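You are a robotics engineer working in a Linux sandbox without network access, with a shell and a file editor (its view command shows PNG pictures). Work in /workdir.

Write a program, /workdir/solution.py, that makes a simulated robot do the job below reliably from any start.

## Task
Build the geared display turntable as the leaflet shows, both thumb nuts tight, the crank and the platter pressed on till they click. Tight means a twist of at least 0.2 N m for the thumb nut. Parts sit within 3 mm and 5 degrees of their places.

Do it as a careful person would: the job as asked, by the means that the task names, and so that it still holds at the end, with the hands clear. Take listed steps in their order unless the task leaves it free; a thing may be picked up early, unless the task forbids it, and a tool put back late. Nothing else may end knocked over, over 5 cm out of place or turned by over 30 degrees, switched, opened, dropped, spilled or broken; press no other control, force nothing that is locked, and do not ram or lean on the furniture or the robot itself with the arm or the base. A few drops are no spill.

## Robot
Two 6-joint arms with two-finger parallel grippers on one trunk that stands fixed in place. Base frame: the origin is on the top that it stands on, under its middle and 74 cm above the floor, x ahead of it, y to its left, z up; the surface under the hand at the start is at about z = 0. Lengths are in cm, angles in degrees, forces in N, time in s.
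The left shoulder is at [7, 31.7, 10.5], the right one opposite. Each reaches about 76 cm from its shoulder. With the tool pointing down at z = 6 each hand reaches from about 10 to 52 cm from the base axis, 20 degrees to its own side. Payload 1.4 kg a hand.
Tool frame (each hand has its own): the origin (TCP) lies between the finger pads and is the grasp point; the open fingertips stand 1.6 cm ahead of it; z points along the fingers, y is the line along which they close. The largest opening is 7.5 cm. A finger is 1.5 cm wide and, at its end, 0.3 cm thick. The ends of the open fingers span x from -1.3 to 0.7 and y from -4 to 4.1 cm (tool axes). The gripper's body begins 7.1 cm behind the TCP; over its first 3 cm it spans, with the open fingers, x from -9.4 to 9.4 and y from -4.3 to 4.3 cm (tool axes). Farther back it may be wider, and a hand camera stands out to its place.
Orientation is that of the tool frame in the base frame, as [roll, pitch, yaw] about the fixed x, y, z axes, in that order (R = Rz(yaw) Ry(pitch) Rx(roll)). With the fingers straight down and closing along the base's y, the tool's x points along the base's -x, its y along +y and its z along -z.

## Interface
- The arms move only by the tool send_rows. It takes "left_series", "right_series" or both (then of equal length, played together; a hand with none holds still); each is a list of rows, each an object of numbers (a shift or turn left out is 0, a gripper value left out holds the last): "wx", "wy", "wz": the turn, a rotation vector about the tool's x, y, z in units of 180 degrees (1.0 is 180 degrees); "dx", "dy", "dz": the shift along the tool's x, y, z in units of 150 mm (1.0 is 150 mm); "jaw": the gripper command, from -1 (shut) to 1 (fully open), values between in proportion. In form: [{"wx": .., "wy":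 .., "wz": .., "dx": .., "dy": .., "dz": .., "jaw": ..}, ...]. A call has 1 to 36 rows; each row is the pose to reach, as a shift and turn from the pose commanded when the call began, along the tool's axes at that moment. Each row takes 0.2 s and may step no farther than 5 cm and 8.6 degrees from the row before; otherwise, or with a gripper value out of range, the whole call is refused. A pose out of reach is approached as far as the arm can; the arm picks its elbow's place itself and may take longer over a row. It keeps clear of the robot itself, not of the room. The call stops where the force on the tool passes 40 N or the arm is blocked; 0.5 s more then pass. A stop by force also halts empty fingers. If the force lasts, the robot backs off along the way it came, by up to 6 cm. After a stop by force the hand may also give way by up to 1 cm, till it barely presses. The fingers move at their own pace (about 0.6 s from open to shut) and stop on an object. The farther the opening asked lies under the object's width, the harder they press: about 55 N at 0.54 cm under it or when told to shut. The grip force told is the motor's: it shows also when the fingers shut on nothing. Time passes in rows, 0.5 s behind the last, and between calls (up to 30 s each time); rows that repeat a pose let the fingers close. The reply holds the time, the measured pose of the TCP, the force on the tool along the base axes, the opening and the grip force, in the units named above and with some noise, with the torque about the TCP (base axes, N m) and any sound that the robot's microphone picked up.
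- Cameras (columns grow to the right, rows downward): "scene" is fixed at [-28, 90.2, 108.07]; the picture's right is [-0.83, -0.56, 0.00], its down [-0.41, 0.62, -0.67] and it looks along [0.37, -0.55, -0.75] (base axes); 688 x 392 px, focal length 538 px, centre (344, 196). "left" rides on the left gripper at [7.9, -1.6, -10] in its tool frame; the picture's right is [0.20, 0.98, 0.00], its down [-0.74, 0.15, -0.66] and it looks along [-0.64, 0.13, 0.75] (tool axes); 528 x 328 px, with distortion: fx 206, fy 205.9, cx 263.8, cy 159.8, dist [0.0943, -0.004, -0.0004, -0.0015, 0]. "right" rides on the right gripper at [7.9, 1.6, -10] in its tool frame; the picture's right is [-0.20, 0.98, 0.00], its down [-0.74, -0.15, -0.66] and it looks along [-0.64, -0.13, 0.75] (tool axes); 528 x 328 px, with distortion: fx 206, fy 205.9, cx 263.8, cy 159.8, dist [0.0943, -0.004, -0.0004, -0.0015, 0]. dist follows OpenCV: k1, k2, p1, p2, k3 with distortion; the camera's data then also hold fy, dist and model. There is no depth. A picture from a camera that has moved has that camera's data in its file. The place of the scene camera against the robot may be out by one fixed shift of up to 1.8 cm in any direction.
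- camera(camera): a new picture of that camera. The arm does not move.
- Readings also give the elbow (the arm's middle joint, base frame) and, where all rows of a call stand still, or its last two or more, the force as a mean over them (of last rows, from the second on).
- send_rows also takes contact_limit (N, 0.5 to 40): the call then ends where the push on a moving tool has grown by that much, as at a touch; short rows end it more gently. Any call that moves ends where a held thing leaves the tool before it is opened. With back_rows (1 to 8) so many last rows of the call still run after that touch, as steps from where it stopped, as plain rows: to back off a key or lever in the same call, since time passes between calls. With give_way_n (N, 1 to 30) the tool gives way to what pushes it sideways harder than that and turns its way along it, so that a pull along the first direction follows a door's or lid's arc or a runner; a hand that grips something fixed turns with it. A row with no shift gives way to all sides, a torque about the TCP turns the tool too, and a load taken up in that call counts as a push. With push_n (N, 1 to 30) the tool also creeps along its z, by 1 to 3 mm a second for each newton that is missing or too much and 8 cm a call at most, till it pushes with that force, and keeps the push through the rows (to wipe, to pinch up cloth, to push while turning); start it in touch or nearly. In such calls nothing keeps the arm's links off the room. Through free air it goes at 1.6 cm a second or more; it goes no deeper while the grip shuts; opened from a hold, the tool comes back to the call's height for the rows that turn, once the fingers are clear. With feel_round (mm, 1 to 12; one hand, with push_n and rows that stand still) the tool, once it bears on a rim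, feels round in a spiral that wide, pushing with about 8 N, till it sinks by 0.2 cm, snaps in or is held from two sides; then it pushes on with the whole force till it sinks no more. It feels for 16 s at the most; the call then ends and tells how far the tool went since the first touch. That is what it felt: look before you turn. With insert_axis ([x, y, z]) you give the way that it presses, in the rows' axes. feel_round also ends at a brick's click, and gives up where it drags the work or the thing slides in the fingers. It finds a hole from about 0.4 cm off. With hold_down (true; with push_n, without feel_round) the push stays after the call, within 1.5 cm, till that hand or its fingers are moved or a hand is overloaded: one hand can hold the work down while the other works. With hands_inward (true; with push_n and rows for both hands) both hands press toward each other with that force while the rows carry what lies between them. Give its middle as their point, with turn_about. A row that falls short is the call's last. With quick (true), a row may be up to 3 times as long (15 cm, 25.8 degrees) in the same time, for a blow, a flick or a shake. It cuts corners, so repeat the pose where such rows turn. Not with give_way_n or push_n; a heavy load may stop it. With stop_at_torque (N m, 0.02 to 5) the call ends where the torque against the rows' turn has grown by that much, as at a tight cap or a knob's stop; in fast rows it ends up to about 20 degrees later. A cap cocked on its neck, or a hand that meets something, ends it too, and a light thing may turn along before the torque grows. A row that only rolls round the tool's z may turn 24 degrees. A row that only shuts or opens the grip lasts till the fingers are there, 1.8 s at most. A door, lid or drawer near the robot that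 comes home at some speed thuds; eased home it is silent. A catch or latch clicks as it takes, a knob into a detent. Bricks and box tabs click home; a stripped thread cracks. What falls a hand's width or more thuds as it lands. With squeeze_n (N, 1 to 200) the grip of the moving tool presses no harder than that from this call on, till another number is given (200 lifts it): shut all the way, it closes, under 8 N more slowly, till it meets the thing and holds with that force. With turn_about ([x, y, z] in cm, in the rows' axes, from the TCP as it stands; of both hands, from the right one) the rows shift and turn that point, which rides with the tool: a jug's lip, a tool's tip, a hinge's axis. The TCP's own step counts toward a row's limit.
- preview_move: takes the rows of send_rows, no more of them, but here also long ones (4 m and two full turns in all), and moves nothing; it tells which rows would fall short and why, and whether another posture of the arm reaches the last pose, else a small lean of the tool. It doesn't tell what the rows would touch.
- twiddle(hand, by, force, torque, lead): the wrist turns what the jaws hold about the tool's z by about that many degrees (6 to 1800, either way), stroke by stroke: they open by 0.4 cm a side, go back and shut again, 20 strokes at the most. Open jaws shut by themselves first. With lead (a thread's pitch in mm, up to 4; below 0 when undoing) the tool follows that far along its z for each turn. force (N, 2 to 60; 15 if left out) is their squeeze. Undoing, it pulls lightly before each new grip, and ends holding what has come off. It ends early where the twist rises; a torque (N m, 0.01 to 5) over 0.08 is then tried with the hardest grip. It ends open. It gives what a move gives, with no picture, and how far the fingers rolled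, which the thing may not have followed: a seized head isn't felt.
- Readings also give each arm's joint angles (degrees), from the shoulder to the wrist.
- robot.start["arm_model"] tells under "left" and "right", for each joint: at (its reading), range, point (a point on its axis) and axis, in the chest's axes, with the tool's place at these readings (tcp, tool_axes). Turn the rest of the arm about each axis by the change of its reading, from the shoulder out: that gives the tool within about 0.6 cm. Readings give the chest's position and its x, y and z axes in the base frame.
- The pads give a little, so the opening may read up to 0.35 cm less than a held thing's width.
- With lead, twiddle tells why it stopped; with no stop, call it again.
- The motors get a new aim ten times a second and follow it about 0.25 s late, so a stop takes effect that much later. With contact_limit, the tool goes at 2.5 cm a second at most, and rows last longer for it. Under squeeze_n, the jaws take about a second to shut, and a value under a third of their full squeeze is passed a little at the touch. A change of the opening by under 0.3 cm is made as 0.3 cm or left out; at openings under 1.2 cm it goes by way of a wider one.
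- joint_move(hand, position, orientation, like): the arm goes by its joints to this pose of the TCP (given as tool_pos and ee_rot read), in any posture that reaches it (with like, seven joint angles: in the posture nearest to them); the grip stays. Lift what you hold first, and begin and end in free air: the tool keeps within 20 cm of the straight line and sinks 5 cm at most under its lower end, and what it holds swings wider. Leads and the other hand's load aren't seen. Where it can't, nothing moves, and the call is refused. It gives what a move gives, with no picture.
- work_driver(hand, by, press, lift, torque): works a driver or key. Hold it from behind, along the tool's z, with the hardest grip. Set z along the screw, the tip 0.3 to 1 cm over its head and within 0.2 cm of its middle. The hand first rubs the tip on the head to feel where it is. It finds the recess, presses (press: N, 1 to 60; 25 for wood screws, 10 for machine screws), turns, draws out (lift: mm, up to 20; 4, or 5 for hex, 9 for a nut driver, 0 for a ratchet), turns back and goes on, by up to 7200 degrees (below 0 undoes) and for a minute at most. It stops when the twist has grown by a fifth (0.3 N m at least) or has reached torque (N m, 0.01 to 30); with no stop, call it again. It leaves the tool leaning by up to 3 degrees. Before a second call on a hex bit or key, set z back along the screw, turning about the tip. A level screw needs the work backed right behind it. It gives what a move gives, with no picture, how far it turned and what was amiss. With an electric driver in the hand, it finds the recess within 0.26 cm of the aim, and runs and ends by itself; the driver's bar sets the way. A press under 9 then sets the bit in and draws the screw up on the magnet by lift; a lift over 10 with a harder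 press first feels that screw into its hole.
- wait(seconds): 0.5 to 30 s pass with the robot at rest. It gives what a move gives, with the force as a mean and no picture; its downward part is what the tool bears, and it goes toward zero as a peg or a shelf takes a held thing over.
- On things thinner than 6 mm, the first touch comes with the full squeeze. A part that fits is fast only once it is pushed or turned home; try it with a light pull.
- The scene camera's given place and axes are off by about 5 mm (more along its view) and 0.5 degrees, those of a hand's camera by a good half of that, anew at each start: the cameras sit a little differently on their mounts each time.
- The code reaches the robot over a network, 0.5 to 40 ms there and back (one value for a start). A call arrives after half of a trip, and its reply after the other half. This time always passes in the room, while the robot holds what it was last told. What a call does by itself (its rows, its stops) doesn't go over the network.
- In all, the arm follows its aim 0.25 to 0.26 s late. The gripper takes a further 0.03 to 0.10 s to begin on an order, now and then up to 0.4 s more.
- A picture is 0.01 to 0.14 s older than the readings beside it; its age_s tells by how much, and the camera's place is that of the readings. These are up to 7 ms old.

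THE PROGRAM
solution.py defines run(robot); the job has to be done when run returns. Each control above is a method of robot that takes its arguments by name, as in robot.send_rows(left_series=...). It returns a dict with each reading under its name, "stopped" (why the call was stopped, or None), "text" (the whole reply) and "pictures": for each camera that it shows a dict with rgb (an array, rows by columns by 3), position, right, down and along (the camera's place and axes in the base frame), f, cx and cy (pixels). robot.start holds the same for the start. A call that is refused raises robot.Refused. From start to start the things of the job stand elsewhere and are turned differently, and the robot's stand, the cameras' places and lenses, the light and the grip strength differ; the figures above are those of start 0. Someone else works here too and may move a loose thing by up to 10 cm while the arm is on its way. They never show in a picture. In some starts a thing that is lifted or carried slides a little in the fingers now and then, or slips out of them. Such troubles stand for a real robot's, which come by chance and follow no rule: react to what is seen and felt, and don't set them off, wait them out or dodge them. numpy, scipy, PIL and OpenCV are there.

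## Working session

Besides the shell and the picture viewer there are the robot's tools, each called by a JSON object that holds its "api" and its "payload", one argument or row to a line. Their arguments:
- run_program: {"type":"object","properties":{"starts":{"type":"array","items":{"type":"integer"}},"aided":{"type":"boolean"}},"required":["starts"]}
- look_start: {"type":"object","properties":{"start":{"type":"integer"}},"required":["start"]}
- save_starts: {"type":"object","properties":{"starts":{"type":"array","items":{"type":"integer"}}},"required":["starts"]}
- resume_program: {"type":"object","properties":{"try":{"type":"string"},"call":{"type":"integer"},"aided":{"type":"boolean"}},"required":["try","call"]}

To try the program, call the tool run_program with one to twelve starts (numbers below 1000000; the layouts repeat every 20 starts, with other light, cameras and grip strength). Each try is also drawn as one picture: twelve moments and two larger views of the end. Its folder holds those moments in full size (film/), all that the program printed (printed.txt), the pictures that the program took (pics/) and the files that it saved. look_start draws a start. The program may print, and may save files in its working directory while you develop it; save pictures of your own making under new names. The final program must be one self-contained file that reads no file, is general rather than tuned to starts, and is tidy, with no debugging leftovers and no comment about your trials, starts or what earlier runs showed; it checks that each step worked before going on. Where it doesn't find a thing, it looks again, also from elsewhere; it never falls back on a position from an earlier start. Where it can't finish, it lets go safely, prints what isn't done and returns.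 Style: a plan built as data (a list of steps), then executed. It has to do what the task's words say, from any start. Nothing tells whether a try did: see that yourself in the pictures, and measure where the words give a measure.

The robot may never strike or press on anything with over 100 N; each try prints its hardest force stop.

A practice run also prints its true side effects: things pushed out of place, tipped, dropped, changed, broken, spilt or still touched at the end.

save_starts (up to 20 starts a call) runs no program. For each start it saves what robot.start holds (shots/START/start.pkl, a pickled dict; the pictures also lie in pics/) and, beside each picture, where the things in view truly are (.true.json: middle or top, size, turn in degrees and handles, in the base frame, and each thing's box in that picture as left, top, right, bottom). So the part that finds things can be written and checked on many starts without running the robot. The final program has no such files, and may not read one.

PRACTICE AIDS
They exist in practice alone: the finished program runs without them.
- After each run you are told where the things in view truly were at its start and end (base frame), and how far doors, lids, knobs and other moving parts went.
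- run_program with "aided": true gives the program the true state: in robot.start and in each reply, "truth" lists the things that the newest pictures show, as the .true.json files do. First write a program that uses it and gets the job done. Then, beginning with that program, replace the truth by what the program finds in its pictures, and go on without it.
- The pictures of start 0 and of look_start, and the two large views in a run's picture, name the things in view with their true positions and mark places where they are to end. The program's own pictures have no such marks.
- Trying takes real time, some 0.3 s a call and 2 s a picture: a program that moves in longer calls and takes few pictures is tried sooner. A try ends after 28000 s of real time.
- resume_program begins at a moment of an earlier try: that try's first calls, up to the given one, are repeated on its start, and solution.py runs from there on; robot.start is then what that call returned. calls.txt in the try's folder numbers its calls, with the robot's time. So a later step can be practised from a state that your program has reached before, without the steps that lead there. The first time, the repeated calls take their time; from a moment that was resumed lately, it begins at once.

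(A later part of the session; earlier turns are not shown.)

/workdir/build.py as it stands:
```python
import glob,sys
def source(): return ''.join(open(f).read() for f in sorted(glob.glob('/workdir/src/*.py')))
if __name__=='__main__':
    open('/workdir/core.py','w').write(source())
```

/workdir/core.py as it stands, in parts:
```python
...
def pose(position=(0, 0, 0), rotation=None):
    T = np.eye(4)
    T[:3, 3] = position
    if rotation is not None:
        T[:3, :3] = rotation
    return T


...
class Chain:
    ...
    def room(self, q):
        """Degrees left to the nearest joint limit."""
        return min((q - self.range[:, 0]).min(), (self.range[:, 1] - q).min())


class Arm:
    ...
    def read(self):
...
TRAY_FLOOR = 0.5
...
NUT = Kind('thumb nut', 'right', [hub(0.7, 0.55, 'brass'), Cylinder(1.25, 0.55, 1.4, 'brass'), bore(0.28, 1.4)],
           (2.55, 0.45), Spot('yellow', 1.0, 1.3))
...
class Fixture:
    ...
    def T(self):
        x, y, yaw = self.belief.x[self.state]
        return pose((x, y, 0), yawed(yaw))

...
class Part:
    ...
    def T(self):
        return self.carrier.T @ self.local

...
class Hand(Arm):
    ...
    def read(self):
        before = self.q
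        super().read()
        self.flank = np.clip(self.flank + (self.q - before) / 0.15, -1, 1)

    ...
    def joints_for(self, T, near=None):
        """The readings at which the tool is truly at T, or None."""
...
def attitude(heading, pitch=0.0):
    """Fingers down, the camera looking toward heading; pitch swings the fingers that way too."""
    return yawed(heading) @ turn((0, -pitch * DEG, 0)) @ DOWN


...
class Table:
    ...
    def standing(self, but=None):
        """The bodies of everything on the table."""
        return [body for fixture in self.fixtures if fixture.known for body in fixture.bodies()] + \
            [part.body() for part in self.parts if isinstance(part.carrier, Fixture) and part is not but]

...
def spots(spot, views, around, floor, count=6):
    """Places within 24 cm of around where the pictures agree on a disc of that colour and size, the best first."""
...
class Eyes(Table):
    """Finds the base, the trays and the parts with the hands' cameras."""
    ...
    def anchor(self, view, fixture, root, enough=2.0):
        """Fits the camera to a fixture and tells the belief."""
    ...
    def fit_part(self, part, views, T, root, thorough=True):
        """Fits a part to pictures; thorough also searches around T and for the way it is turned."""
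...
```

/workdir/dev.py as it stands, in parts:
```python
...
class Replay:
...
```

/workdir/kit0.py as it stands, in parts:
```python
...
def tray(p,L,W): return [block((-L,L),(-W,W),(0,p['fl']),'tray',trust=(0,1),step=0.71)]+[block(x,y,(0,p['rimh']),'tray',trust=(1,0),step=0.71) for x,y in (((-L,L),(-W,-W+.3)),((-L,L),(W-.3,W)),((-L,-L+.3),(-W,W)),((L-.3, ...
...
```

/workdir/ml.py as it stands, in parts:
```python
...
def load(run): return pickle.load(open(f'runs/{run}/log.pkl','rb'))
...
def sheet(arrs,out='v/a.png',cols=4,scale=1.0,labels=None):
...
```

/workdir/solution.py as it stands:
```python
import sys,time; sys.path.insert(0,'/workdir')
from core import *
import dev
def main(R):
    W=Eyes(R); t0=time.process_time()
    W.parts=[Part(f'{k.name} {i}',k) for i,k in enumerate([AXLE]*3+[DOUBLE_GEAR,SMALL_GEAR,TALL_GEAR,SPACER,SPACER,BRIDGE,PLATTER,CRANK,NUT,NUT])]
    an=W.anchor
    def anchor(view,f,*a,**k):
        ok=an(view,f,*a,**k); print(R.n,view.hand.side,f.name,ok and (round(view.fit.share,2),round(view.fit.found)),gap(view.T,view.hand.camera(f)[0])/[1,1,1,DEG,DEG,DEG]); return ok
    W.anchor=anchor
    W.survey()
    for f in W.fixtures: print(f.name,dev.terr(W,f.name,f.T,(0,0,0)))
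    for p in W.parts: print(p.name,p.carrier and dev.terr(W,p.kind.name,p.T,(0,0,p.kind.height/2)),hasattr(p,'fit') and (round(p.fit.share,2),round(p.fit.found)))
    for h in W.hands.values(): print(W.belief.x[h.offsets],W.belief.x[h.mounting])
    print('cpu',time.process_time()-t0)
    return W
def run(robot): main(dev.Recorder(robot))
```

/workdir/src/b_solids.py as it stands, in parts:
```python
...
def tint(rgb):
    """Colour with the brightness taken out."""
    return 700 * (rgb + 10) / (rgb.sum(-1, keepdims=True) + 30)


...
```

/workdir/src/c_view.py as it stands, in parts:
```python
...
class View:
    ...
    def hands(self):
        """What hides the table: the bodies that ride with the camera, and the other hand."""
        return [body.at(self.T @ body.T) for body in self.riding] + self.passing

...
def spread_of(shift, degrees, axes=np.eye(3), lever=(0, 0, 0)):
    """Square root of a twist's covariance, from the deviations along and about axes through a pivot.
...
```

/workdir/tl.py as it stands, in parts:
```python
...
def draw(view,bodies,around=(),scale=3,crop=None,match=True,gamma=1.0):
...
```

```bash
cd /workdir; cat src/h_seeing.py
```

```text
# ---------------------------------------------------------------- finding things

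CELL = 0.5
GROUND = np.stack(np.meshgrid(np.arange(0, 52, CELL), np.arange(-56, 62, CELL), [0.8], indexing='ij'), -1)[:, :, 0]
WOOD = COLOUR[PAINT['wood']]


def from_above(view):
    """The table's colours on the ground grid, and how much each cell's is worth."""
    points = GROUND.reshape(-1, 3)
    seen = view.shows(points).reshape(GROUND.shape[:2])
    seen = cv2.erode(seen.astype(np.uint8), np.ones((5, 5)), borderValue=1)
    return sample(view.rgb, view.project(GROUND)), seen * np.clip((55 - norm(GROUND - view.eye)) / 25, 0, 1) ** 2


def white_balance(views):
    """Gains that give the table, which fills most of the pictures, its usual hue."""
    colours = np.vstack([rgb[(worth > 0.3) & (GROUND[..., 0] < 42)] for rgb, worth in map(from_above, views)])
    colours = colours[(colours.max(1) < 245) & (colours.max(1) > 70)]
    warmth = colours[:, 0] / colours[:, 2].clip(1)
    wood = colours[warmth > np.percentile(warmth, 40)]
    gains = np.median(WOOD / wood.clip(1) * (wood.sum(1) / WOOD.sum())[:, None], 0)
    return gains / gains.mean()


def ground_map(views):
    """Per cell: how unlike wood it is, how dark, how red and how blue; and how well it was seen."""
    total, weight = 0, 0
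    for rgb, worth in map(from_above, views):
        if not worth.any():
            continue
        hue, light = tint(rgb), rgb.sum(-1)
        warmth = hue[..., 0] - hue[..., 2]
        burnt = np.clip((rgb.max(-1) - 235) / 20, 0, 1)
        unlike = np.clip((np.maximum(72 - 45 * burnt - warmth, warmth - 170)) / 40, 0, 1)
        woody = (worth * (1 - unlike) + 1e-4).astype(np.float32)
        usual = cv2.GaussianBlur(light * woody, (0, 0), 12) / cv2.GaussianBlur(woody, (0, 0), 12)
        marks = [unlike, np.clip((0.8 - light / usual) / 0.25, 0, 1) * unlike,
                 np.clip((hue[..., 0] - hue[..., 1] - 90) / 90, 0, 1), np.clip((-warmth - 70) / 90, 0, 1)]
        total, weight = total + np.stack(marks, -1) * worth[..., None], weight + worth
    return (total / (weight[..., None] + 1e-6)).astype(np.float32), np.clip(weight * 4, 0, 1).astype(np.float32)


def ground_places(marks, seen, fixture, allowed, count=2):
    """The likeliest (x, y, yaw) of a fixture on the ground map."""
    size = fixture.shapes[0].solids[0].corners().max(0)[:2]
    offsets = np.stack(np.meshgrid(*[np.arange(-17, 17.1, CELL)] * 2, [0], indexing='ij'), -1)[:, :, 0]
    is_base, found = fixture.name == 'base', []

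    def mean(image, mask):
        return cv2.filter2D(image * seen, -1, (mask / mask.sum()).astype(np.float32), borderType=cv2.BORDER_CONSTANT)

    for yaw in np.arange(0, 360 if is_base else 180, 4):
        own = (offsets @ yawed(yaw))[..., :2]
        out = (abs(own) - size).max(-1)
        inside, rim, outside = out < -0.4, (out < -0.4) & (out > -2.5), (out > 0.4) & (out < 2)
        if is_base:
            score = mean(marks[..., 1] - 0.3, rim) + mean(0.6 - marks[..., 1], outside) + mean(marks[..., 0] - 0.5, inside)
            for x, k in ((RED_X, 2), (BLUE_X, 3)):
                score += 0.8 * mean(marks[..., k] - marks[..., 5 - k], norm(own - (x, 0)) < 1.7)
        else:
            light = marks[..., 0] - marks[..., 1] * (1 - marks[..., 2] - marks[..., 3])
            score = mean(light - 0.5, rim) + mean(0.5 - light, outside) + mean(light - 0.5, inside)
        score[~allowed] = -9
        k = np.unravel_index(score.argmax(), score.shape)
        found.append((score[k], np.r_[GROUND[k][:2], yaw]))
    places = []
    for score, place in sorted(found, key=lambda f: -f[0]):
        if all(norm(place[:2] - p[:2]) > 4 or abs(wrapped(place[2] - p[2], 360 if is_base else 180)) > 25 for _, p in places):
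            places.append((score, place))
    return places[:count]


def likeness(colour, rgb):
    """0 to 1: how much each pixel looks like a paint."""
    hue, light = tint(rgb), rgb.sum(-1)
    red, warmth = hue[..., 0] - hue[..., 1], hue[..., 0] - hue[..., 2]
    usual = np.median(light)
    measure = {'red': (red - 100) / 90, 'blue': (-warmth - 70) / 90,
               'yellow': np.minimum(hue[..., 1] - hue[..., 2] - 85, 170 - red) / 60,
               'black': np.minimum((0.5 - light / usual) / 0.15, (90 - abs(warmth)) / 40),
               'white': (light / usual - 0.6) * np.clip((130 - abs(warmth)) / 70, 0, 1)}
    return np.clip(measure[colour], 0, 1)


def spots(spot, views, around, floor, count=6):
    """Places within 24 cm of around where the pictures agree on a disc of that colour and size, the best first."""
    steps = np.arange(-24, 24.1, 0.25)
    grid = np.stack(np.meshgrid(around[0] + steps, around[1] + steps, [floor + spot.height], indexing='ij'), -1)[:, :, 0]
    radius = np.hypot(*np.meshgrid(*[np.arange(-20, 21) * 0.25] * 2))
    inside = (radius < spot.radius - 0.1) & (radius > spot.radius - 1.3)
    outside = (radius > spot.radius + 0.15) & (radius < spot.radius + 0.8)
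    kernel = (inside / inside.sum() - outside / outside.sum()).astype(np.float32)
    total, weight = 0, 0.15
    for view in views:
        coarse = view.shows(grid[::4, ::4].reshape(-1, 3)).reshape(grid[::4, ::4].shape[:2])
        seen = cv2.resize(cv2.erode(coarse.astype(np.float32), np.ones((2, 2))), grid.shape[1::-1])
        like = sample(likeness(spot.colour, view.rgb).astype(np.float32), view.project(grid))
        worth = seen * np.minimum(1, 25 / norm(grid - view.eye)) ** 2
        total, weight = total + like * worth, weight + worth
    score = cv2.filter2D((total / weight).astype(np.float32), -1, kernel)
    peaks = np.argwhere((score == cv2.dilate(score, np.ones((7, 7)))) & (score > 0.04))
    return [grid[i, j, :2] for i, j in sorted(peaks, key=lambda k: -score[tuple(k)])[:count]]


def turned_to_match(part, T, views, around):
    """T turned about its z so that the part's teeth, or its handle, lie as the pictures show them."""
    kind = part.kind
    if kind is CRANK:
        turns = [T @ pose(rotation=yawed(a)) for a in range(0, 360, 10)]
        handle = kind.body.solids[-1]
        levels = [(*handle.at, z) for z in np.linspace(handle.z0 + 0.2, handle.z1 - 0.1, 4)]
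        return min(turns, key=lambda U: sum((sample(v.rgb, v.project(apply(U, levels))).max(-1)).sum() for v in views))
    angles, yaws = np.arange(0, 360, 1.5) * DEG, np.arange(-90, 90, 0.25) * DEG
    agreement = -1e-3 * abs(yaws)
    for toothed in kind.wheels:
        radius, teeth, wave = np.mean(toothed.radii), 2 * np.pi / toothed.pitch, 0
        ring = apply(T, np.c_[radius * np.cos(angles), radius * np.sin(angles), np.full(len(angles), toothed.z1 + 0.02)])
        for view in views:
            seen = view.shows(ring, around + [kind.plain.at(T)])
            if seen.sum() > 20:
                vivid = np.ptp(sample(view.rgb, view.project(ring[seen])), axis=-1)
                wave = wave + (vivid - vivid.mean()) @ np.exp(1j * teeth * (angles[seen] - toothed.first))
        agreement = agreement + np.cos(teeth * yaws - np.angle(wave)) * (wave != 0)
    return T @ pose(rotation=yawed(yaws[agreement.argmax()] / DEG))


class Eyes(Table):
    """Finds the base, the trays and the parts with the hands' cameras."""

    NOISE = np.diag(np.r_[[0.025] * 3, [0.07 * DEG] * 3] ** 2)

    def snap(self, hand):
        view, other = hand.picture(), self.other(hand)
        to_camera = inverse(hand.mount)
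        view.riding = hand_bodies(to_camera, hand.width) + \
            [part.body(to_camera @ part.local) for part in self.parts if part.carrier is hand]
        view.passing = hand_bodies(other.T, other.width) + [part.body() for part in self.parts if part.carrier is other]
        view.anchor = None
        return view

    def look(self, hand, fixture):
        """A picture whose camera is placed by the fixture in it; view.anchor is None if that failed."""
        view = self.snap(hand)
        for search in (False, True):
            view.T, H = hand.camera(fixture)
            spread = H @ self.belief.P @ H.T + self.NOISE
            if search:
                wide = spread_of((0.8, 0.8, 0.3), (0.7, 0.7, 4), lever=view.eye - fixture.T[:3, 3])
                spread = spread + wide @ wide.T
            if self.anchor(view, fixture, np.linalg.cholesky(spread), enough=0.72 + search):
                break
        return view

    def anchor(self, view, fixture, root, enough=2.0):
        """Fits the camera to a fixture and tells the belief."""
        start = view.T
        fit = Fitter([view], self.standing(), root, marks=fixture.bodies()).run(3, enough)
        if fit.share < 0.5 or fit.found < 22:
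            view.T = start
            return False
        relative = inverse(fixture.T) @ fit.T
        noise = np.linalg.inv(fit.certainty + np.diag(np.r_[[1 / 20] * 3, [1.0] * 3] ** 2)) + self.NOISE

        def observe():
            camera, H = view.hand.camera(fixture)
            return gap(fixture.T @ relative, camera), H

        miss, H = observe()
        if miss @ np.linalg.solve(H @ self.belief.P @ H.T + noise, miss) > 40:
            fixture.may_have_moved(1.0, 5.0)
            self.belief.loosen(view.hand.play, np.full(6, 0.2))
        self.belief.update(observe, noise)
        view.anchor, view.relative, view.fit = fixture, relative, fit
        view.T = fixture.T @ relative
        return True

    def fit_mount(self, hand, views):
        """Finds where the camera truly sits from the fingers in its pictures."""
        own = [copy.copy(view) for view in views]
        for view in own:
            view.T, view.riding, view.passing = hand.told_mount, [], []
        fingers = Body('fingers', [s.moved((0, side * views[0].width / 2, 0)) for side in (-1, 1) for s in FINGERS[side].solids])
        fit = Fitter(own, [PALM], spread_of(0.3, 0.25, lever=-hand.told_mount[:3, 3]), body=fingers).run(3)
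        if fit.share > 0.5:
            self.belief.reset(hand.mounting, gap(inverse(fit.T) @ hand.told_mount, hand.told_mount),
                              np.diag(np.r_[[0.04] * 3, [0.15 * DEG] * 3] ** 2))

    def sweep(self, hand):
        """Pictures of the hand's half of the table."""
        side, views = np.sign(hand.shoulder[1]), []
        for x, y, heading in ((27, 31, 0), (25, 33, 70), (25, 39, -75), (25, 25, -80), (24, 14, -30), (24, 9, -85)):
            self.go(hand, pose((x, side * y, 17.5), attitude(side * heading, 8)), opening=FULL_OPENING)
            views.append(self.snap(hand))
        self.park(hand)
        return views

    def viewpoint(self, hand, target, heading, pitch, distance, pixel=(0, -0.42)):
        """The tool's pose that puts target at a place in the picture (in focal lengths from its centre)."""
        R = attitude(heading, pitch)
        eye = np.asarray(target) - distance * R @ hand.mount[:3, :3] @ unit((*pixel, 1))
        return pose(eye - R @ hand.mount[:3, 3], R)

    def visit(self, hand, target, swings=(0, 50, -50)):
        """Takes the camera to see target from several sides; yields at each."""
        for swing in swings:
            for distance, pitch, less in itertools.product((26, 23, 30), (8, 20, 32), (1, 0.5)):
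                T = self.viewpoint(hand, target, bearing(target - hand.shoulder) + swing * less, pitch, distance)
                q = hand.joints_for(T)
                if q is not None and hand.chain.room(q) > 3 and T[2, 3] > 11 and \
                        min(self.surroundings(hand, with_other=False)(q, FULL_OPENING)) > 2.5:
                    self.go(hand, T, opening=FULL_OPENING)
                    yield
                    break

    def settle_on(self, view, fixture, places):
        """Takes the first of some rough places for a fixture that bears a close fit."""
        start, fits = view.T, []
        for place in places:
            view.T, T = start, pose((*place[:2], 0), yawed(place[2]))
            marks = [shape.at(T) for shape in fixture.shapes]
            fit = Fitter([view], marks, spread_of((0.7, 0.7, 1.2), 2.5, lever=view.eye - T[:3, 3]), marks=marks).run(3)
            fits.append((fit.found * fit.share, fit, place))
        _, fit, place = max(fits, key=lambda f: f[0])
        view.T = start
        if fit.share < 0.58 or fit.found < 40:
            return False
        self.belief.reset(fixture.state, place, np.diag([25.0, 25.0, 100.0]))
        view.T, fixture.known = fit.T, True
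        return self.anchor(view, fixture, spread_of(0.5, 1.5), enough=0)

    def free_ground(self, fixture, side=0):
        allowed = (GROUND[..., 0] > 8) & (GROUND[..., 0] < 42) & (GROUND[..., 1] * side >= 0)
        for other in self.fixtures:
            if other.known and other is not fixture:
                allowed &= other.bodies()[0].distance(GROUND.reshape(-1, 3)).reshape(allowed.shape) > 2
        return allowed

    def find_fixture(self, hand, fixture, views):
        """Picks a fixture out of overview pictures and studies it from several sides."""
        side = 0 if fixture is self.base else hand.shoulder[1]
        allowed, fixture.known = self.free_ground(fixture, side), False
        for _, rough in ground_places(*ground_map(views), fixture, allowed, 3):
            studied, near = [], allowed & (norm(GROUND[..., :2] - rough[:2]) < 7)
            for _ in self.visit(hand, np.r_[rough[:2], 1]):
                if fixture.known:
                    view = self.look(hand, fixture)
                else:
                    view = self.snap(hand)
                    places = [p for _, p in ground_places(*ground_map([view]), fixture, near)]
                    if fixture.name == 'gear tray':
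                        places += [p + (0, 0, 180) for p in places]
                    self.settle_on(view, fixture, places)
                studied.append(view)
            if fixture.known:
                return [view for view in studied if view.anchor]
        raise Trouble('the %s was not found' % fixture.name)

    def fit_part(self, part, views, T, root, thorough=True):
        """Fits a part to pictures; thorough also searches around T and for the way it is turned."""
        around = [body for body in self.standing(but=part)]
        if thorough and (part.kind.wheels or part.kind is CRANK):
            rough = Fitter(views, around, root, body=part.kind.plain.at(T, part.name)).run(2).T
            T = turned_to_match(part, rough, views, around)
            root = np.linalg.cholesky(root @ root.T + np.diag([0, 0, 0, 0, 0, (3 * DEG) ** 2]))
            return Fitter(views, around, root, body=part.body(T)).run(0)
        return Fitter(views, around, root, body=part.body(T)).run(3, 2.0 if thorough else 0.6)

    def floor_at(self, point):
        if any(tray.covers(point, -0.2) for tray in self.trays.values()):
            return TRAY_FLOOR
        return PLATE_TOP if self.base.covers(point, -0.2) else 0.0

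    def find_part(self, part, views):
        """Looks for a standing part in these pictures; tells whether it was found."""
        kind, tray = part.kind, self.trays[part.kind.side]
        if kind is BRIDGE:
            guesses = [tray.T @ pose(rotation=yawed(a)) @ pose(BRIDGE_REST, yawed(b)) for a in (0, 180) for b in (0, 180)]
            root = spread_of((0.15, 0.1, 0.08), (0.5, 0.3, 0.5), tray.T[:3, :3])
        else:
            taken = [other.T[:2, 3] for other in self.parts if other is not part and isinstance(other.carrier, Fixture)]
            places = [p for p in spots(kind.spot, views, tray.T[:3, 3], TRAY_FLOOR, 8)
                      if all(norm(p - q) > 1.3 for q in taken) and p[0] < self.leaflet() + 6 and not self.base.covers(p, -3)]
            guesses = [pose((*p, self.floor_at(p))) for p in places[:4]]
            root = spread_of((0.3, 0.3, 0.1), (2.5, 2.5, 0.5))
        fits = []
        for T in guesses:
            fits.append(self.fit_part(part, views, T, root, thorough=kind is not BRIDGE))
            if fits[-1].share > 0.7 and fits[-1].found > 40 and kind is not BRIDGE:
                break
        best = max(fits, key=lambda f: f.share * min(f.found, 60), default=None)
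        if best is None or best.share < 0.5 or best.found < 20:
            return False
        part.put(best.T, tray)
        part.fit = best
        return True

    def survey(self):
        """Finds the trays, the base and the parts."""
        for hand in self.hands.values():
            self.park(hand)
        sweeps = {}
        for side, hand in self.hands.items():
            sweeps[side] = views = self.sweep(hand)
            hand.gains = white_balance(views)
            for view in views:
                view.balance(hand.gains)
            self.fit_mount(hand, views[::2])
            studied = self.find_fixture(hand, self.trays[side], views)
            self.park(hand)
            for view in studied:
                view.T = view.anchor.T @ view.relative
            for part in self.parts:
                if part.kind.side == side and part.kind is not AXLE:
                    self.find_part(part, studied)
        for part, place in zip([p for p in self.parts if p.kind is AXLE], RACK_PLACES):
            part.carrier, part.local = self.trays['left'], pose(place)
        first, second = self.hands['right'], self.hands['left']
        self.find_fixture(first, self.base, sweeps['right'] + sweeps['left'])
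        self.park(first)
        for _ in self.visit(second, self.base.T[:3, 3] + UP):
            self.look(second, self.base)
        self.park(second)
```

View /workdir/start0/pics/000_scene.png

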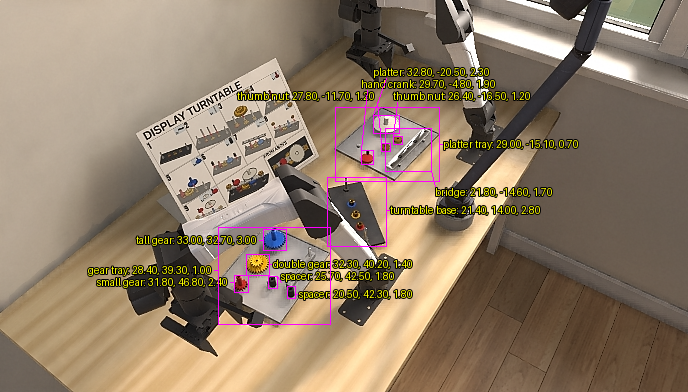

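```bash
cd /workdir; ls runs; ls runs/009*; cat runs/009*/printed.txt | tail -20; cat tl.py ml.py; cat t10.py; python - <<'E'
import pickle,json
s=pickle.load(open('shots/0/start.pkl','rb'))
print(s['arm_model']['left'])
print(open('shots/0/pics/000_scene.true.json').read()[:3000])
E
```

```text
002_start1
003_start1
004_start1
005_start1
005_start3
006_start2
007_start20
008_start22
008_start24
008_start25
008_start29
008_start30
008_start35
008_start37
009_start23
calls.pkl
calls.txt
film
film.png
pics
printed.txt
solution.py
  File "solution.py", line 17, in run
    def run(robot): main(dev.Recorder(robot))
                    ~~~~^^^^^^^^^^^^^^^^^^^^^
  File "solution.py", line 11, in main
    W.survey()
    ~~~~~~~~^^
  File "/workdir/core.py", line 1480, in survey
    sweeps[side] = views = self.sweep(hand)
                           ~~~~~~~~~~^^^^^^
  File "/workdir/core.py", line 1369, in sweep
    self.go(hand, pose((x, side * y, 17.5), attitude(side * heading, 8)), opening=FULL_OPENING)
    ~~~~~~~^^^^^^^^^^^^^^^^^^^^^^^^^^^^^^^^^^^^^^^^^^^^^^^^^^^^^^^^^^^^^^^^^^^^^^^^^^^^^^^^^^^^
  File "/workdir/core.py", line 1164, in go
    up, across, down = self.route(hand, T)
                       ~~~~~~~~~~^^^^^^^^^
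  File "/workdir/core.py", line 1152, in route
    raise Trouble('the %s hand cannot reach there' % hand.side)
core.Trouble: the left hand cannot reach there
import os
os.environ["OPENBLAS_NUM_THREADS"]="1"
import pickle, numpy as np, cv2, time
from core import *
from ml import *
cv2.setNumThreads(1)
np.set_printoptions(precision=2, suppress=True, linewidth=200)
def toolT(last,h): return pose(last[h+'_tool_pos'],Rotation.from_euler('xyz',last[h+'_ee_rot'],degrees=True).as_matrix())
def draw(view,bodies,around=(),scale=3,crop=None,match=True,gamma=1.0):
    H,W=view.rgb.shape[:2]
    E=[Edges(view,b,list(around)+list(bodies)+view.hands) for b in bodies]
    E=[e for e in E if len(e)]
    if crop=='auto':
        if E:
            p=np.vstack([e.lines()[0] for e in E]); lo=np.maximum(p.min(0)-12,0).astype(int); hi=np.minimum(p.max(0)+12,[W,H]).astype(int)
            crop=(lo[0],lo[1],hi[0],hi[1])
        else: crop=None
    x0,y0,x1,y1=crop or (0,0,W,H)
    x0=max(x0,0);y0=max(y0,0)
    a=(255*(view.rgb[y0:y1,x0:x1]/255)**gamma).astype(np.uint8)
    im=cv2.resize(a,None,fx=scale,fy=scale,interpolation=cv2.INTER_CUBIC)
    for e in E:
        p,n,o,s=e.match(0.8)
        for pp,oo,ss in zip(p,o,s):
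            q=((pp-[x0,y0]+.5)*scale-.5)*16
            good=ss>0.25 and abs(oo)<1
            cv2.circle(im,tuple(q.astype(int).tolist()),14 if scale>2 else 10,(0,255,0) if good or not match else (255,0,255),-1,cv2.LINE_AA,4)
    return im
import pickle, numpy as np
from PIL import Image, ImageDraw
def load(run): return pickle.load(open(f'runs/{run}/log.pkl','rb'))
def pics(D,tag=None):
    return [e for e in D['log'] if e['r'].get('pictures') and (tag is None or e['tag']==tag)]
def sheet(arrs,out='v/a.png',cols=4,scale=1.0,labels=None):
    ims=[Image.fromarray(a).resize((int(a.shape[1]*scale),int(a.shape[0]*scale)),Image.BICUBIC) for a in arrs]
    w=max(i.width for i in ims);h=max(i.height for i in ims)
    W=Image.new('RGB',(w*cols,h*((len(ims)+cols-1)//cols)))
    for i,im in enumerate(ims):
        ImageDraw.Draw(im).text((3,3),str(i if labels is None else labels[i]),fill=(0,255,0))
        W.paste(im,(w*(i%cols),h*(i//cols)))
    W.save(out)
from tl import *
import dev,glob
def sweep(run):
    R=dev.Replay(run); W=Table(R); V=[]
    for nm,kw,r in list(R.calls):
        if nm=='camera':
            h=W.hands[kw['camera']]; v=h.picture(); v.hands=hand_bodies(h.T,h.width); V.append(v)
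        else: W.link.call(nm)
    T={}
    for r in [R.start]+[c[2] for c in R.calls]:
        for t in r.get('truth') or []: T[(t['name'],*t['centre'])]=t
    return W,V,list(T.values())
if __name__=='__main__':
  out=[]
  for r in sorted(glob.glob('runs/00[78]_*')):
    W,V,T=sweep(r[5:]); t0=time.time()
    for h in W.hands.values():
        U=[v for v in V if v.hand is h]; g=white_balance(U)
        for v in U: v.balance(g)
        m,seen=ground_map(U)
        im=np.dstack([m[...,0]*.6+m[...,2]*.4,m[...,0]*.6-m[...,1]*.5,m[...,0]*.6-m[...,1]*.5+m[...,3]]).clip(0,1)*seen[...,None]+(1-seen[...,None])*[0,.3,0]
        out.append((im*255).astype(np.uint8))
        for f,nm in ((W.base,'turntable base'),(W.trays[h.side],W.trays[h.side].name)):
            al=(GROUND[...,0]>10)&(GROUND[...,0]<40)
            if f is not W.base: al&=GROUND[...,1]*h.shoulder[1]>0
            t=[t for t in T if t['name']==nm][0]; tt=np.r_[t['centre'][:2],t['yaw']]
            print(r[9:],h.side[0],nm[:6],[(round(float(s),2),np.r_[(p-tt)[:2],wrapped((p-tt)[2],360 if f is W.base else 180)].round(1).tolist()) for s,p in ground_places(m,seen,f,al)])
  print(time.time()-t0)
  sheet(out,cols=4,scale=1.6)
{'at': [-59.72, 22.88, 0.0, 79.39, 77.88, 90.53, -58.91], 'range': [[-148.0, 173.0], [-88.0, 118.0], [0.0, 0.0], [2.0, 175.0], [-88.0, 88.0], [2.0, 178.0], [-118.0, 118.0]], 'point': [[6.0, 30.0, -4.09], [7.01, 31.73, 0.0], [7.01, 31.73, 0.0], [12.19, 40.59, 24.33], [24.9, 62.36, 24.99], [26.88, 65.76, 17.58], [24.86, 62.36, 14.06]], 'axis': [[0.0, 0.0, -1.0], [-0.8636, 0.5042, 0.0], [0.0, 0.0, 0.0], [-0.8636, 0.5042, 0.0], [-0.8636, 0.5042, 0.0], [0.5042, 0.8636, -0.0026], [0.0093, -0.0025, 1.0]], 'slides': [False, False, False, False, False, False, False], 'tcp': [20.33, 62.33, 1.0], 'tool_axes':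 [[-0.9999, -0.0141, 0.0092], [-0.0141, 0.9999, 0.0026], [-0.0093, 0.0025, -1.0]]}
{"time_s": 0.0, "things": [{"name": "turntable base", "centre": [21.4, 14.0, 2.8], "size": [21.6, 9.6, 5.6], "yaw": -41.0, "tilt": 0, "foot_top_z": [0.0, 5.6], "box": [327, 177, 386, 246]}, {"name": "axle", "centre": [22.1, 39.8, 3.0], "size": [0.6, 0.6, 4.3], "yaw": -85.0, "tilt": 0, "foot_top_z": [0.8, 5.1]}, {"name": "small gear", "centre": [31.8, 46.8, 2.4], "size": [3.1, 3.1, 3.8], "yaw": -85.0, "tilt": 0, "foot_top_z": [0.5, 4.3], "box": [234, 275, 248, 292]}, {"name": "double gear", "centre": [32.3, 40.2, 1.4], "size": [5.5, 5.5, 1.8], "yaw": -85.0, "tilt": 0, "foot_top_z": [0.5, 2.3], "box": [246, 254, 269, 275]}, {"name": "tall gear", "centre": [33.0, 32.7, 3.0], "size": [5.5, 5.5, 5.0], "yaw": -85.0, "tilt": 0, "foot_top_z": [0.5, 5.5], "box": [263, 229, 286, 250]}, {"name": "spacer", "centre": [20.5, 42.3, 1.8], "size": [1.6, 1.6, 2.5], "yaw": -108.0, "tilt": 0, "foot_top_z": [0.5, 3.0], "box": [287, 286, 295, 298]}, {"name": "spacer", "centre": [25.7, 42.5, 1.8], "size": [1.6, 1.6, 2.5], "yaw": -96.0, "tilt": 0, "foot_top_z": [0.5, 3.0], "box": [268, 276, 277, 288]}, {"name": "bridge", "centre": [21.8, -14.6, 1.7], "size": [20.0, 2.6, 0.5], "yaw": -94.0, "tilt": 0, "foot_top_z": [1.4, 1.9], "box": [385, 128, 431, 171]}, {"name": "thumb nut", "centre": [26.4, -16.5, 1.2], "size": [2.6, 2.6, 1.4], "yaw": 171.0, "tilt": 0, "foot_top_z": [0.5, 1.9], "box": [393, 136, 402, 144]}, {"name": "thumb nut", "centre": [27.8, -11.7, 1.2], "size": [2.6, 2.6, 1.4], "yaw": -94.0, "tilt": 0, "foot_top_z": [0.5, 1.9], "box": [381, 143, 390, 151]}, {"name": "hand crank", "centre": [29.7, -4.8, 1.9], "size": [3.6, 3.6, 2.8], "yaw": 113.0, "tilt": 2, "foot_top_z": [0.4, 3.4], "box": [361, 150, 373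, 164]}, {"name": "platter", "centre": [32.8, -20.5, 2.3], "size": [8.0, 8.0, 3.6], "yaw": -94.0, "tilt": 0, "foot_top_z": [0.5, 4.1], "box": [373, 115, 399, 133]}, {"name": "platter tray", "centre": [29.0, -15.1, 0.7], "size": [24.0, 21.0, 1.4], "yaw": -94.0, "tilt": 0, "foot_top_z": [0.0, 1.4], "box": [335, 107, 439, 181]}, {"name": "gear tray", "centre": [28.4, 39.3, 1.0], "size": [22.0, 19.0, 1.9], "yaw": -85.0, "tilt": 0, "foot_top_z": [0.0, 1.9], "box": [218, 227, 330, 324]}]}
```

```bash
cd /workdir; cat > t11.py <<'E'
from tl import *
import dev
R=dev.Replay('009_start23'); W=Eyes(R)
for side,h in W.hands.items():
    s=np.sign(h.shoulder[1])
    for x, y, heading in ((27, 31, 0), (25, 33, 70), (25, 39, -75), (25, 25, -80), (24, 14, -30), (24, 9, -85)):
        out=[]
        for z,p in((17.5,8),(16,8),(15,12),(14,0)):
            q=h.joints_for(pose((x,s*y,z),attitude(s*heading,p)))
            out.append(None if q is None else (q.round(0).astype(int).tolist(),round(h.chain.room(q))))
        print(side,x,y,heading,out)
E
python t11.py; cat runs/008_start22/solution.py
```

```text
left 27 31 0 [([-2, -10, 101, 81, 90, -2], 7), ([-2, -11, 105, 77, 90, -2], 11), ([-3, -15, 110, 72, 89, -3], 16), ([-2, -4, 104, 79, 90, -2], 9)]
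left 25 33 70 [([-14, -15, 105, 85, 97, 56], 3), ([-14, -16, 109, 82, 97, 56], 6), ([-11, -18, 112, 79, 100, 58], 9), ([-19, -12, 111, 80, 90, 51], 8)]
left 25 39 -75 [([-20, -13, 103, 90, 82, -95], -2), ([-20, -13, 107, 87, 82, -95], 1), ([-23, -13, 109, 86, 78, -98], 2), ([-13, -14, 113, 81, 90, -88], 7)]
left 25 25 -80 [([20, -14, 104, 86, 83, -60], 2), ([20, -15, 108, 82, 83, -60], 6), ([17, -17, 111, 79, 79, -62], 9), ([25, -12, 111, 80, 90, -55], 8)]
left 24 14 -30 [([41, -4, 95, 80, 91, 11], 8), ([41, -4, 99, 77, 91, 11], 11), ([41, -8, 105, 71, 92, 11], 17), ([40, 2, 98, 79, 90, 10], 9)]
left 24 9 -85 [([52, 3, 88, 81, 86, -33], 7), ([52, 3, 92, 78, 86, -33], 10), ([50, 0, 97, 72, 83, -34], 16), ([54, 9, 91, 80, 90, -31], 8)]
right 27 31 0 [([-2, -10, 101, 81, 90, -2], 7), ([-2, -11, 105, 77, 90, -2], 11), ([-3, -15, 110, 72, 89, -3], 16), ([-2, -4, 104, 79, 90, -2], 9)]
right 25 33 70 [([-14, -15, 105, 85, 97, 56], 3), ([-14, -16, 109, 82, 97, 56], 6), ([-11, -18, 112, 79, 100, 58], 9), ([-19, -12, 111, 80, 90, 51], 8)]
right 25 39 -75 [([-20, -13, 103, 90, 82, -95], -2), ([-20, -13, 107, 87, 82, -95], 1), ([-23, -13, 109, 86, 78, -98], 2), ([-13, -14, 113, 81, 90, -88], 7)]
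right 25 25 -80 [([20, -14, 104, 86, 83, -60], 2), ([20, -15, 108, 82, 83, -60], 6), ([17, -17, 111, 79, 79, -63], 9), ([25, -12, 111, 80, 90, -55], 8)]
right 24 14 -30 [([41, -4, 95, 80, 91, 11], 8), ([41, -4, 99, 76, 91, 11], 12), ([41, -8, 105, 71, 92, 11], 17), ([40, 2, 98, 79, 90, 10], 9)]
right 24 9 -85 [([52, 3, 88, 81, 86, -33], 7), ([52, 3, 92, 78, 86, -33], 10), ([50, 0, 97, 72, 83, -34], 16), ([54, 9, 91, 80, 90, -31], 8)]
import sys; sys.path.insert(0,'/workdir')
from core import *
from dev import Recorder
np.set_printoptions(precision=2, suppress=True, linewidth=200)
def run(robot):
    W=Table(Recorder(robot))
    for h in W.hands.values(): W.park(h)
    for h in W.hands.values():
        s=np.sign(h.shoulder[1])
        for b,r in ((10,17),(10,27),(-30,27),(-30,17),(-65,17),(-62,29)):
            W.go(h,pose(h.shoulder*(1,1,0)+yawed(s*b)@(r,0,18.5),attitude(s*b,12))); h.picture()
        W.park(h)
```

```bash
cd /workdir; sed -i 's/pose((x, side \* y, 17.5), attitude(side \* heading, 8))/pose((x, side * y, 16), attitude(side * heading, 5))/; s/(25, 39, -75)/(27, 39, -70)/' src/h_seeing.py; python build.py; sed -i 's/17.5,8),(16,8),(15,12),(14,0/16,5),(16,5/; s/(25, 39, -75)/(27, 39, -70)/' t11.py; python t11.py | head -6
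```

```text
left 27 31 0 [([-2, -8, 103, 80, 90, -2], 8), ([-2, -8, 103, 80, 90, -2], 8)]
left 25 33 70 [([-16, -14, 108, 83, 94, 54], 5), ([-16, -14, 108, 83, 94, 54], 5)]
left 27 39 -70 [([-16, -9, 104, 84, 85, -86], 4), ([-16, -9, 104, 84, 85, -86], 4)]
left 25 25 -80 [([22, -14, 107, 83, 86, -58], 5), ([22, -14, 107, 83, 86, -58], 5)]
left 24 14 -30 [([40, -2, 97, 79, 91, 10], 9), ([40, -2, 97, 79, 91, 10], 9)]
left 24 9 -85 [([53, 5, 90, 80, 87, -32], 8), ([53, 5, 90, 80, 87, -32], 8)]
```

{"api": "run_program", "payload": {
  "starts": [23],
  "aided": true
}}

```text
start 23: the program ran to its end; ended at 148 s after 55 calls; force stops 0; side effects: none; picture: runs/010_start23/film.png
truly, at the start (base frame, cm): turntable base middle [21.7, 5.9, 2.8], turned -90.0 degrees; axle middle [22.3, 30.5, 3.0], turned -90.0 degrees; axle middle [22.3, 26.5, 3.0], turned -90.0 degrees; axle middle [22.3, 22.5, 3.0], turned -90.0 degrees; small gear middle [30.6, 36.4, 2.4], turned -76.0 degrees; double gear middle [32.5, 30.0, 1.4], turned -90.0 degrees; tall gear middle [31.8, 20.6, 3.1], turned -112.0 degrees; spacer middle [26.5, 36.9, 1.8], turned 71.0 degrees; spacer middle [26.9, 31.7, 1.8], turned -158.0 degrees; bridge middle [22.3, -22.5, 1.7], turned -90.0 degrees; thumb nut middle [28.1, -14.0, 1.2], turned -90.0 degrees; thumb nut middle [26.3, -18.1, 1.2], turned -90.0 degrees; hand crank middle [35.0, -15.5, 1.9], turned -90.0 degrees; platter middle [35.4, -31.5, 2.3], turned 52.0 degrees; gear tray middle [28.5, 29.5, 1.0], turned -90.0 degrees; platter tray middle [29.5, -22.5, 0.7], turned -90.0 degrees
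truly, at the end (base frame, cm): turntable base middle [21.7, 5.9, 2.8], turned -90.0 degrees; axle middle [22.3, 30.5, 3.0], turned -90.0 degrees; axle middle [22.3, 26.5, 3.0], turned -90.0 degrees; axle middle [22.3, 22.5, 3.0], turned -90.0 degrees; small gear middle [30.6, 36.4, 2.4], turned -76.0 degrees; double gear middle [32.5, 30.0, 1.4], turned -90.0 degrees; tall gear middle [31.8, 20.6, 3.1], turned -112.0 degrees; spacer middle [26.5, 36.9, 1.8], turned 71.0 degrees; spacer middle [26.9, 31.7, 1.8], turned -158.0 degrees; bridge middle [22.3, -22.5, 1.7], turned -90.0 degrees; thumb nut middle [28.1, -14.0, 1.2], turned -90.0 degrees; thumb nut middle [26.3, -18.1, 1.2], turned -90.0 degrees; hand crank middle [35.0, -15.5, 1.9], turned -90.0 degrees; platter middle [35.4, -31.5, 2.3], turned 52.0 degrees; gear tray middle [28.5, 29.5, 1.0], turned -90.0 degrees; platter tray middle [29.5, -22.5, 0.7], turned -90.0 degrees
17 left gear tray (np.float64(0.85), 89) [-0.   -0.03 -0.    0.07 -0.01  0.01]
19 left gear tray (np.float64(0.89), 128) [ 0.    0.01  0.02 -0.04  0.03  0.01]
21 left gear tray (np.float64(0.88), 140) [ 0.   -0.02  0.    0.04 -0.    0.01]
36 right platter tray (np.float64(0.79), 62) [ 0.11 -0.22 -0.02  0.37  0.13  0.16]
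38 right platter tray (np.float64(0.85), 89) [-0.07  0.05  0.01 -0.07 -0.09 -0.08]
40 right platter tray (np.float64(0.87), 82) [-0.02 -0.   -0.    0.   -0.03 -0.02]
43 right base (np.float64(0.88), 375) [-0.27  0.01 -0.09 -0.04 -0.68 -0.03]
45 right base (np.float64(0.88), 318) [-0.03  0.01 -0.   -0.02 -0.08 -0.03]
47 right base (np.float64(0.78), 365) [-0.03  0.02 -0.02 -0.06 -0.08  0.01]
50 left base (np.float64(0.86), 346) [-0.06 -0.06  0.01  0.17 -0.14  0.03]
52 left base (np.float64(0.79), 357) [-0.03 -0.04 -0.02  0.11 -0.09 -0.  ]
54 left base (np.float64(0.87), 314) [-0.01 -0.04 -0.02  0.07  0.    0.06]
gear tray [ 0.28  0.75 -1.    0.51  0.    0.  ]
platter tray [   0.82    0.03   -0.7  -179.08    0.      0.  ]
base [ 0.49  0.35 -2.8   0.54  0.    0.  ]
axle 0 [ 0.27  0.69 -0.06  0.51  0.    0.  ] False
axle 1 [ 0.31  0.69 -0.06  0.51  0.    0.  ] False
axle 2 [ 0.35  0.69 -0.06  0.51  0.    0.  ] False
double gear 3 [ 0.31  0.8  -0.03  0.31  0.57  0.  ] (np.float64(0.85), 430)
small gear 4 [ 0.32  0.84 -0.22 78.51  1.3   0.  ] (np.float64(0.71), 251)
tall gear 5 [  0.27   0.56  -0.29 117.45   1.25   6.  ] (np.float64(0.51), 261)
spacer 6 [  0.27   0.74  -0.34 157.49   0.9    0.  ] (np.float64(0.74), 147)
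spacer 7 [  0.3    0.82  -0.37 -71.53   1.92   0.  ] (np.float64(0.81), 131)
bridge 8 [ 0.86 -0.1  -0.11  0.95  0.07  0.  ] (np.float64(0.91), 285)
platter 9 [  1.11   0.08  -0.3  -50.69   1.38   0.  ] (np.float64(0.61), 210)
crank 10 [ 0.8   0.12 -0.17  0.66  0.84  0.  ] (np.float64(0.79), 288)
thumb nut 11 None False
thumb nut 12 None False
[-0.56 -0.69 -0.39 -0.37  0.95 -4.11] [ 0.23  0.12 -0.13 -0.    0.   -0.  ]
[ 0.77 -0.31 -1.08 -1.52  0.18 -0.64] [ 0.55  0.29 -0.24 -0.   -0.   -0.  ]
cpu 30.162513916
```

```bash
cd /workdir; cat > t12.py <<'E'
from tl import *
import dev,sys,solution
R=dev.Replay(sys.argv[1]); VS=[]
sn=Eyes.snap
def snap(s,h):
    v=sn(s,h); v.n=R.n; VS.append(v); return v
Eyes.snap=snap
W=solution.main(R)
pickle.dump((VS,W.standing(),R.truth),open('v/state.pkl','wb')) if 0 else None
out=[]
for v in VS:
    if v.anchor and v.anchor is not W.base:
        v.T=v.anchor.T@v.relative; out.append(draw(v,W.standing(),scale=2,crop=(60,0,470,260)))
sheet(out,cols=2)
E
python t12.py 010_start23 | tail -3
```

```text
[-0.56 -0.69 -0.39 -0.37  0.95 -4.11] [ 0.23  0.12 -0.13 -0.    0.   -0.  ]
[ 0.77 -0.31 -1.08 -1.52  0.18 -0.64] [ 0.55  0.29 -0.24 -0.   -0.   -0.  ]
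cpu 29.466173463
```

View /workdir/v/a.png

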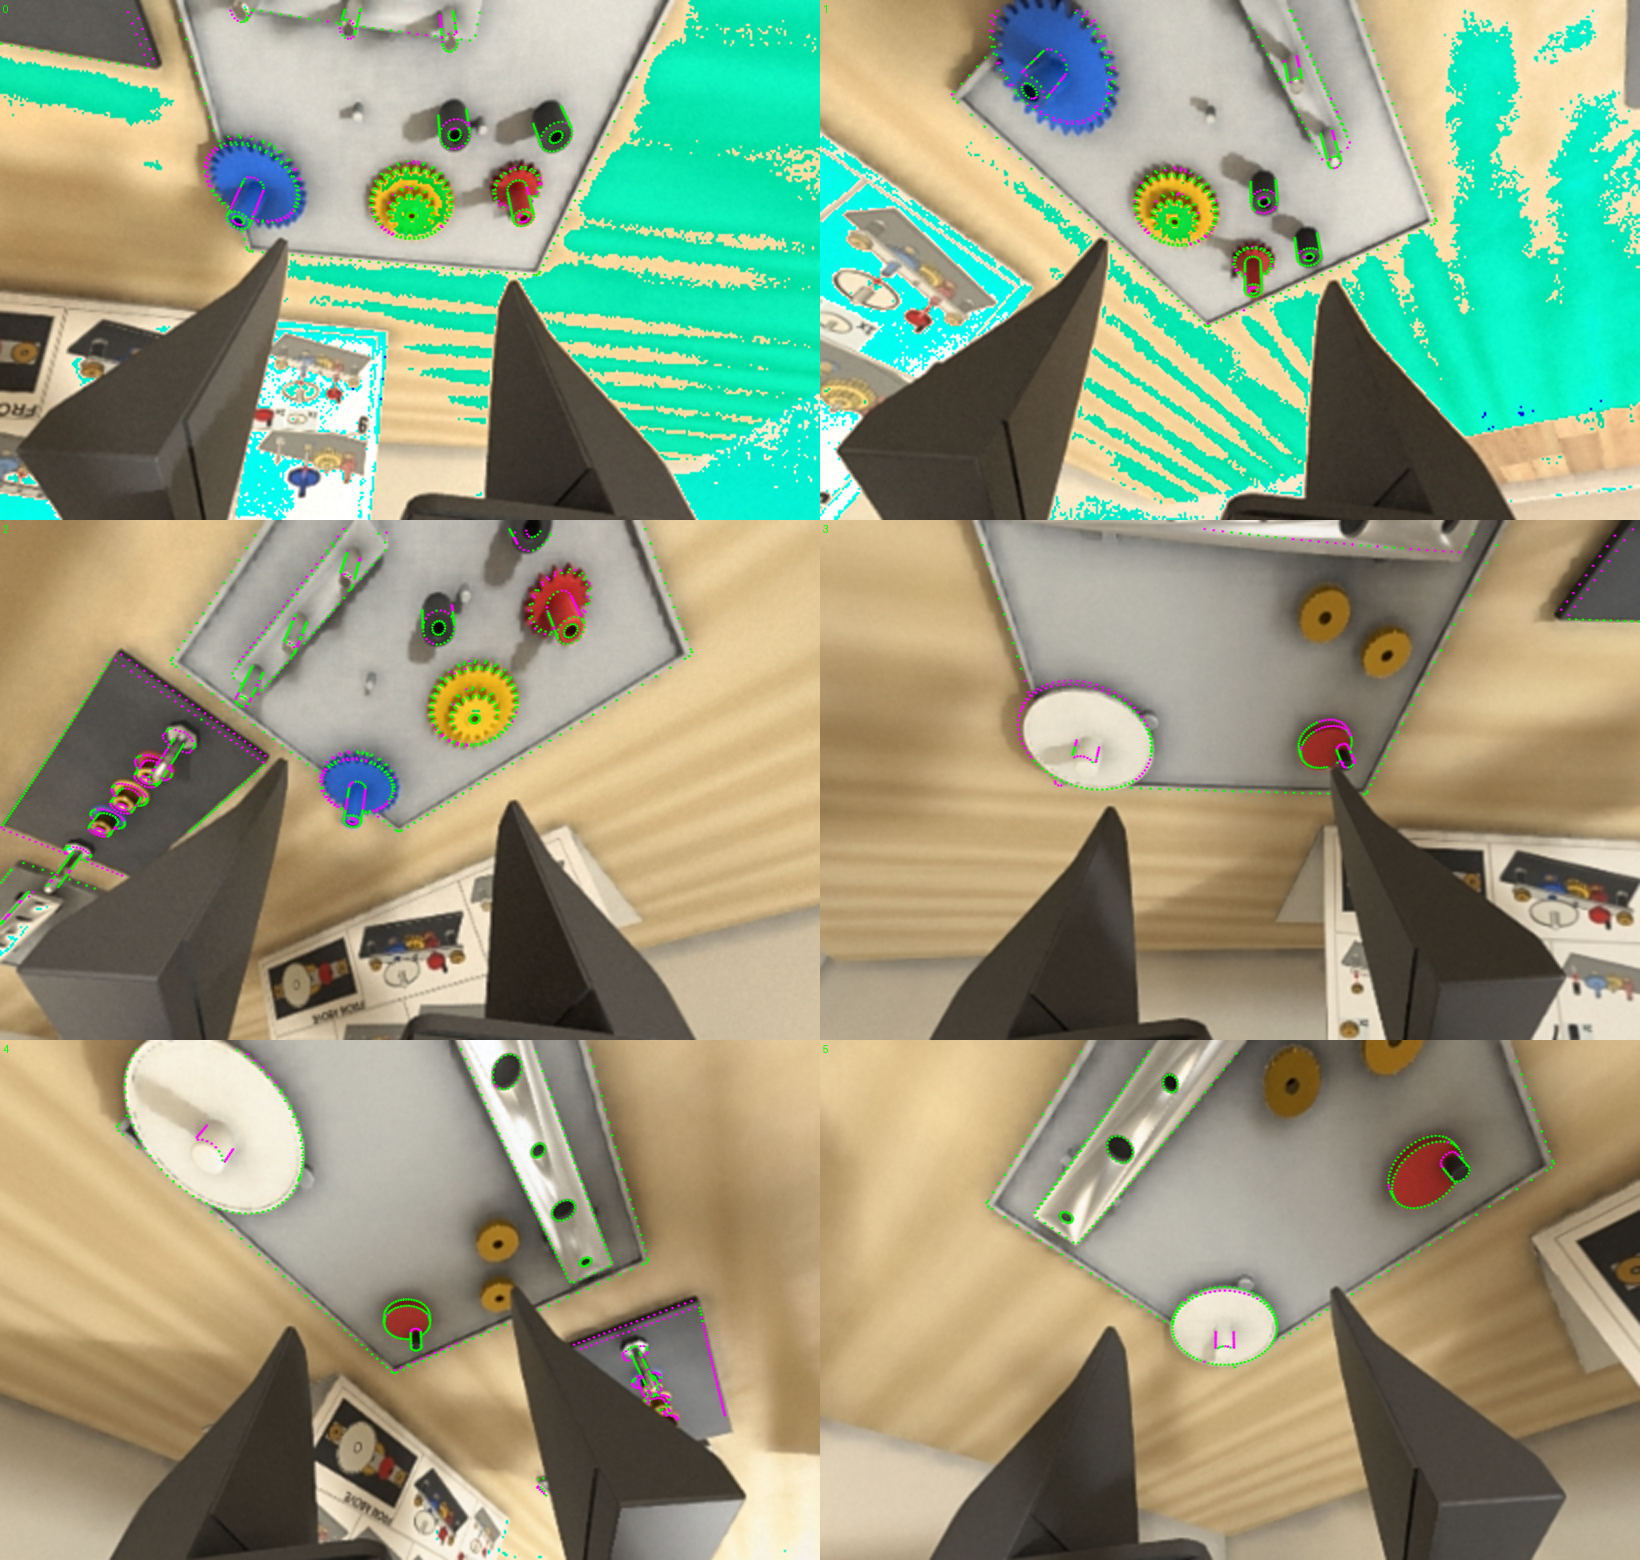

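```bash
cd /workdir; sed -i 's|a=(255\*(view.rgb\[y0:y1,x0:x1\]/255)\*\*gamma)|a=(255*(view.rgb[y0:y1,x0:x1].clip(0,255)/255)**gamma)|' tl.py; cat >> t12.py <<'E'
A=[v for v in VS if v.anchor and v.anchor is not W.base]
sheet([draw(A[5],W.standing(),scale=5,crop=(130,0,290,130)),draw(A[5],W.standing(),scale=5,crop=(260,0,420,130)),draw(A[2],W.standing(),scale=5,crop=(130,40,290,170)),draw(A[4],W.standing(),scale=5,crop=(240,50,400,180))],cols=2)
U=A[3:]; tray=W.trays['right']
S=spots(NUT.spot,U,tray.T[:3,3],TRAY_FLOOR,8); print(np.array(S))
v=A[4]; print(v.rgb[103,305],tint(v.rgb[103,305]),v.rgb[60,100],tint(v.rgb[60,100]))
for p in S[:3]:
    f=W.fit_part(W.parts[-1],U,pose((*p,.5)),spread_of((0.3, 0.3, 0.1), (2.5, 2.5, 0.5))); print(f.share,f.found,f.T[:3,3])
E
python t12.py 010_start23 | tail -14
```

```text
thumb nut 11 None False
thumb nut 12 None False
[-0.56 -0.69 -0.39 -0.37  0.95 -4.11] [ 0.23  0.12 -0.13 -0.    0.   -0.  ]
[ 0.77 -0.31 -1.08 -1.52  0.18 -0.64] [ 0.55  0.29 -0.24 -0.   -0.   -0.  ]
cpu 28.803256133
[[ 27.32 -18.22]
 [ 29.07 -13.97]
 [ 51.82  -8.72]
 [ 48.82  -0.72]
 [ 50.82  -5.97]]
[160.93 118.71  38.91] [343.29 258.49  98.22] [230.95 202.21 152.79] [273.83 241.17 185.  ]
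0.507834565081731 104.61392091467114 [ 27.13 -18.13   0.44]
0.4590551609483527 72.98977104984324 [ 29.11 -14.07   0.5 ]
0.2787438546608363 45.79761559951926 [51.44 -8.73  0.46]
```

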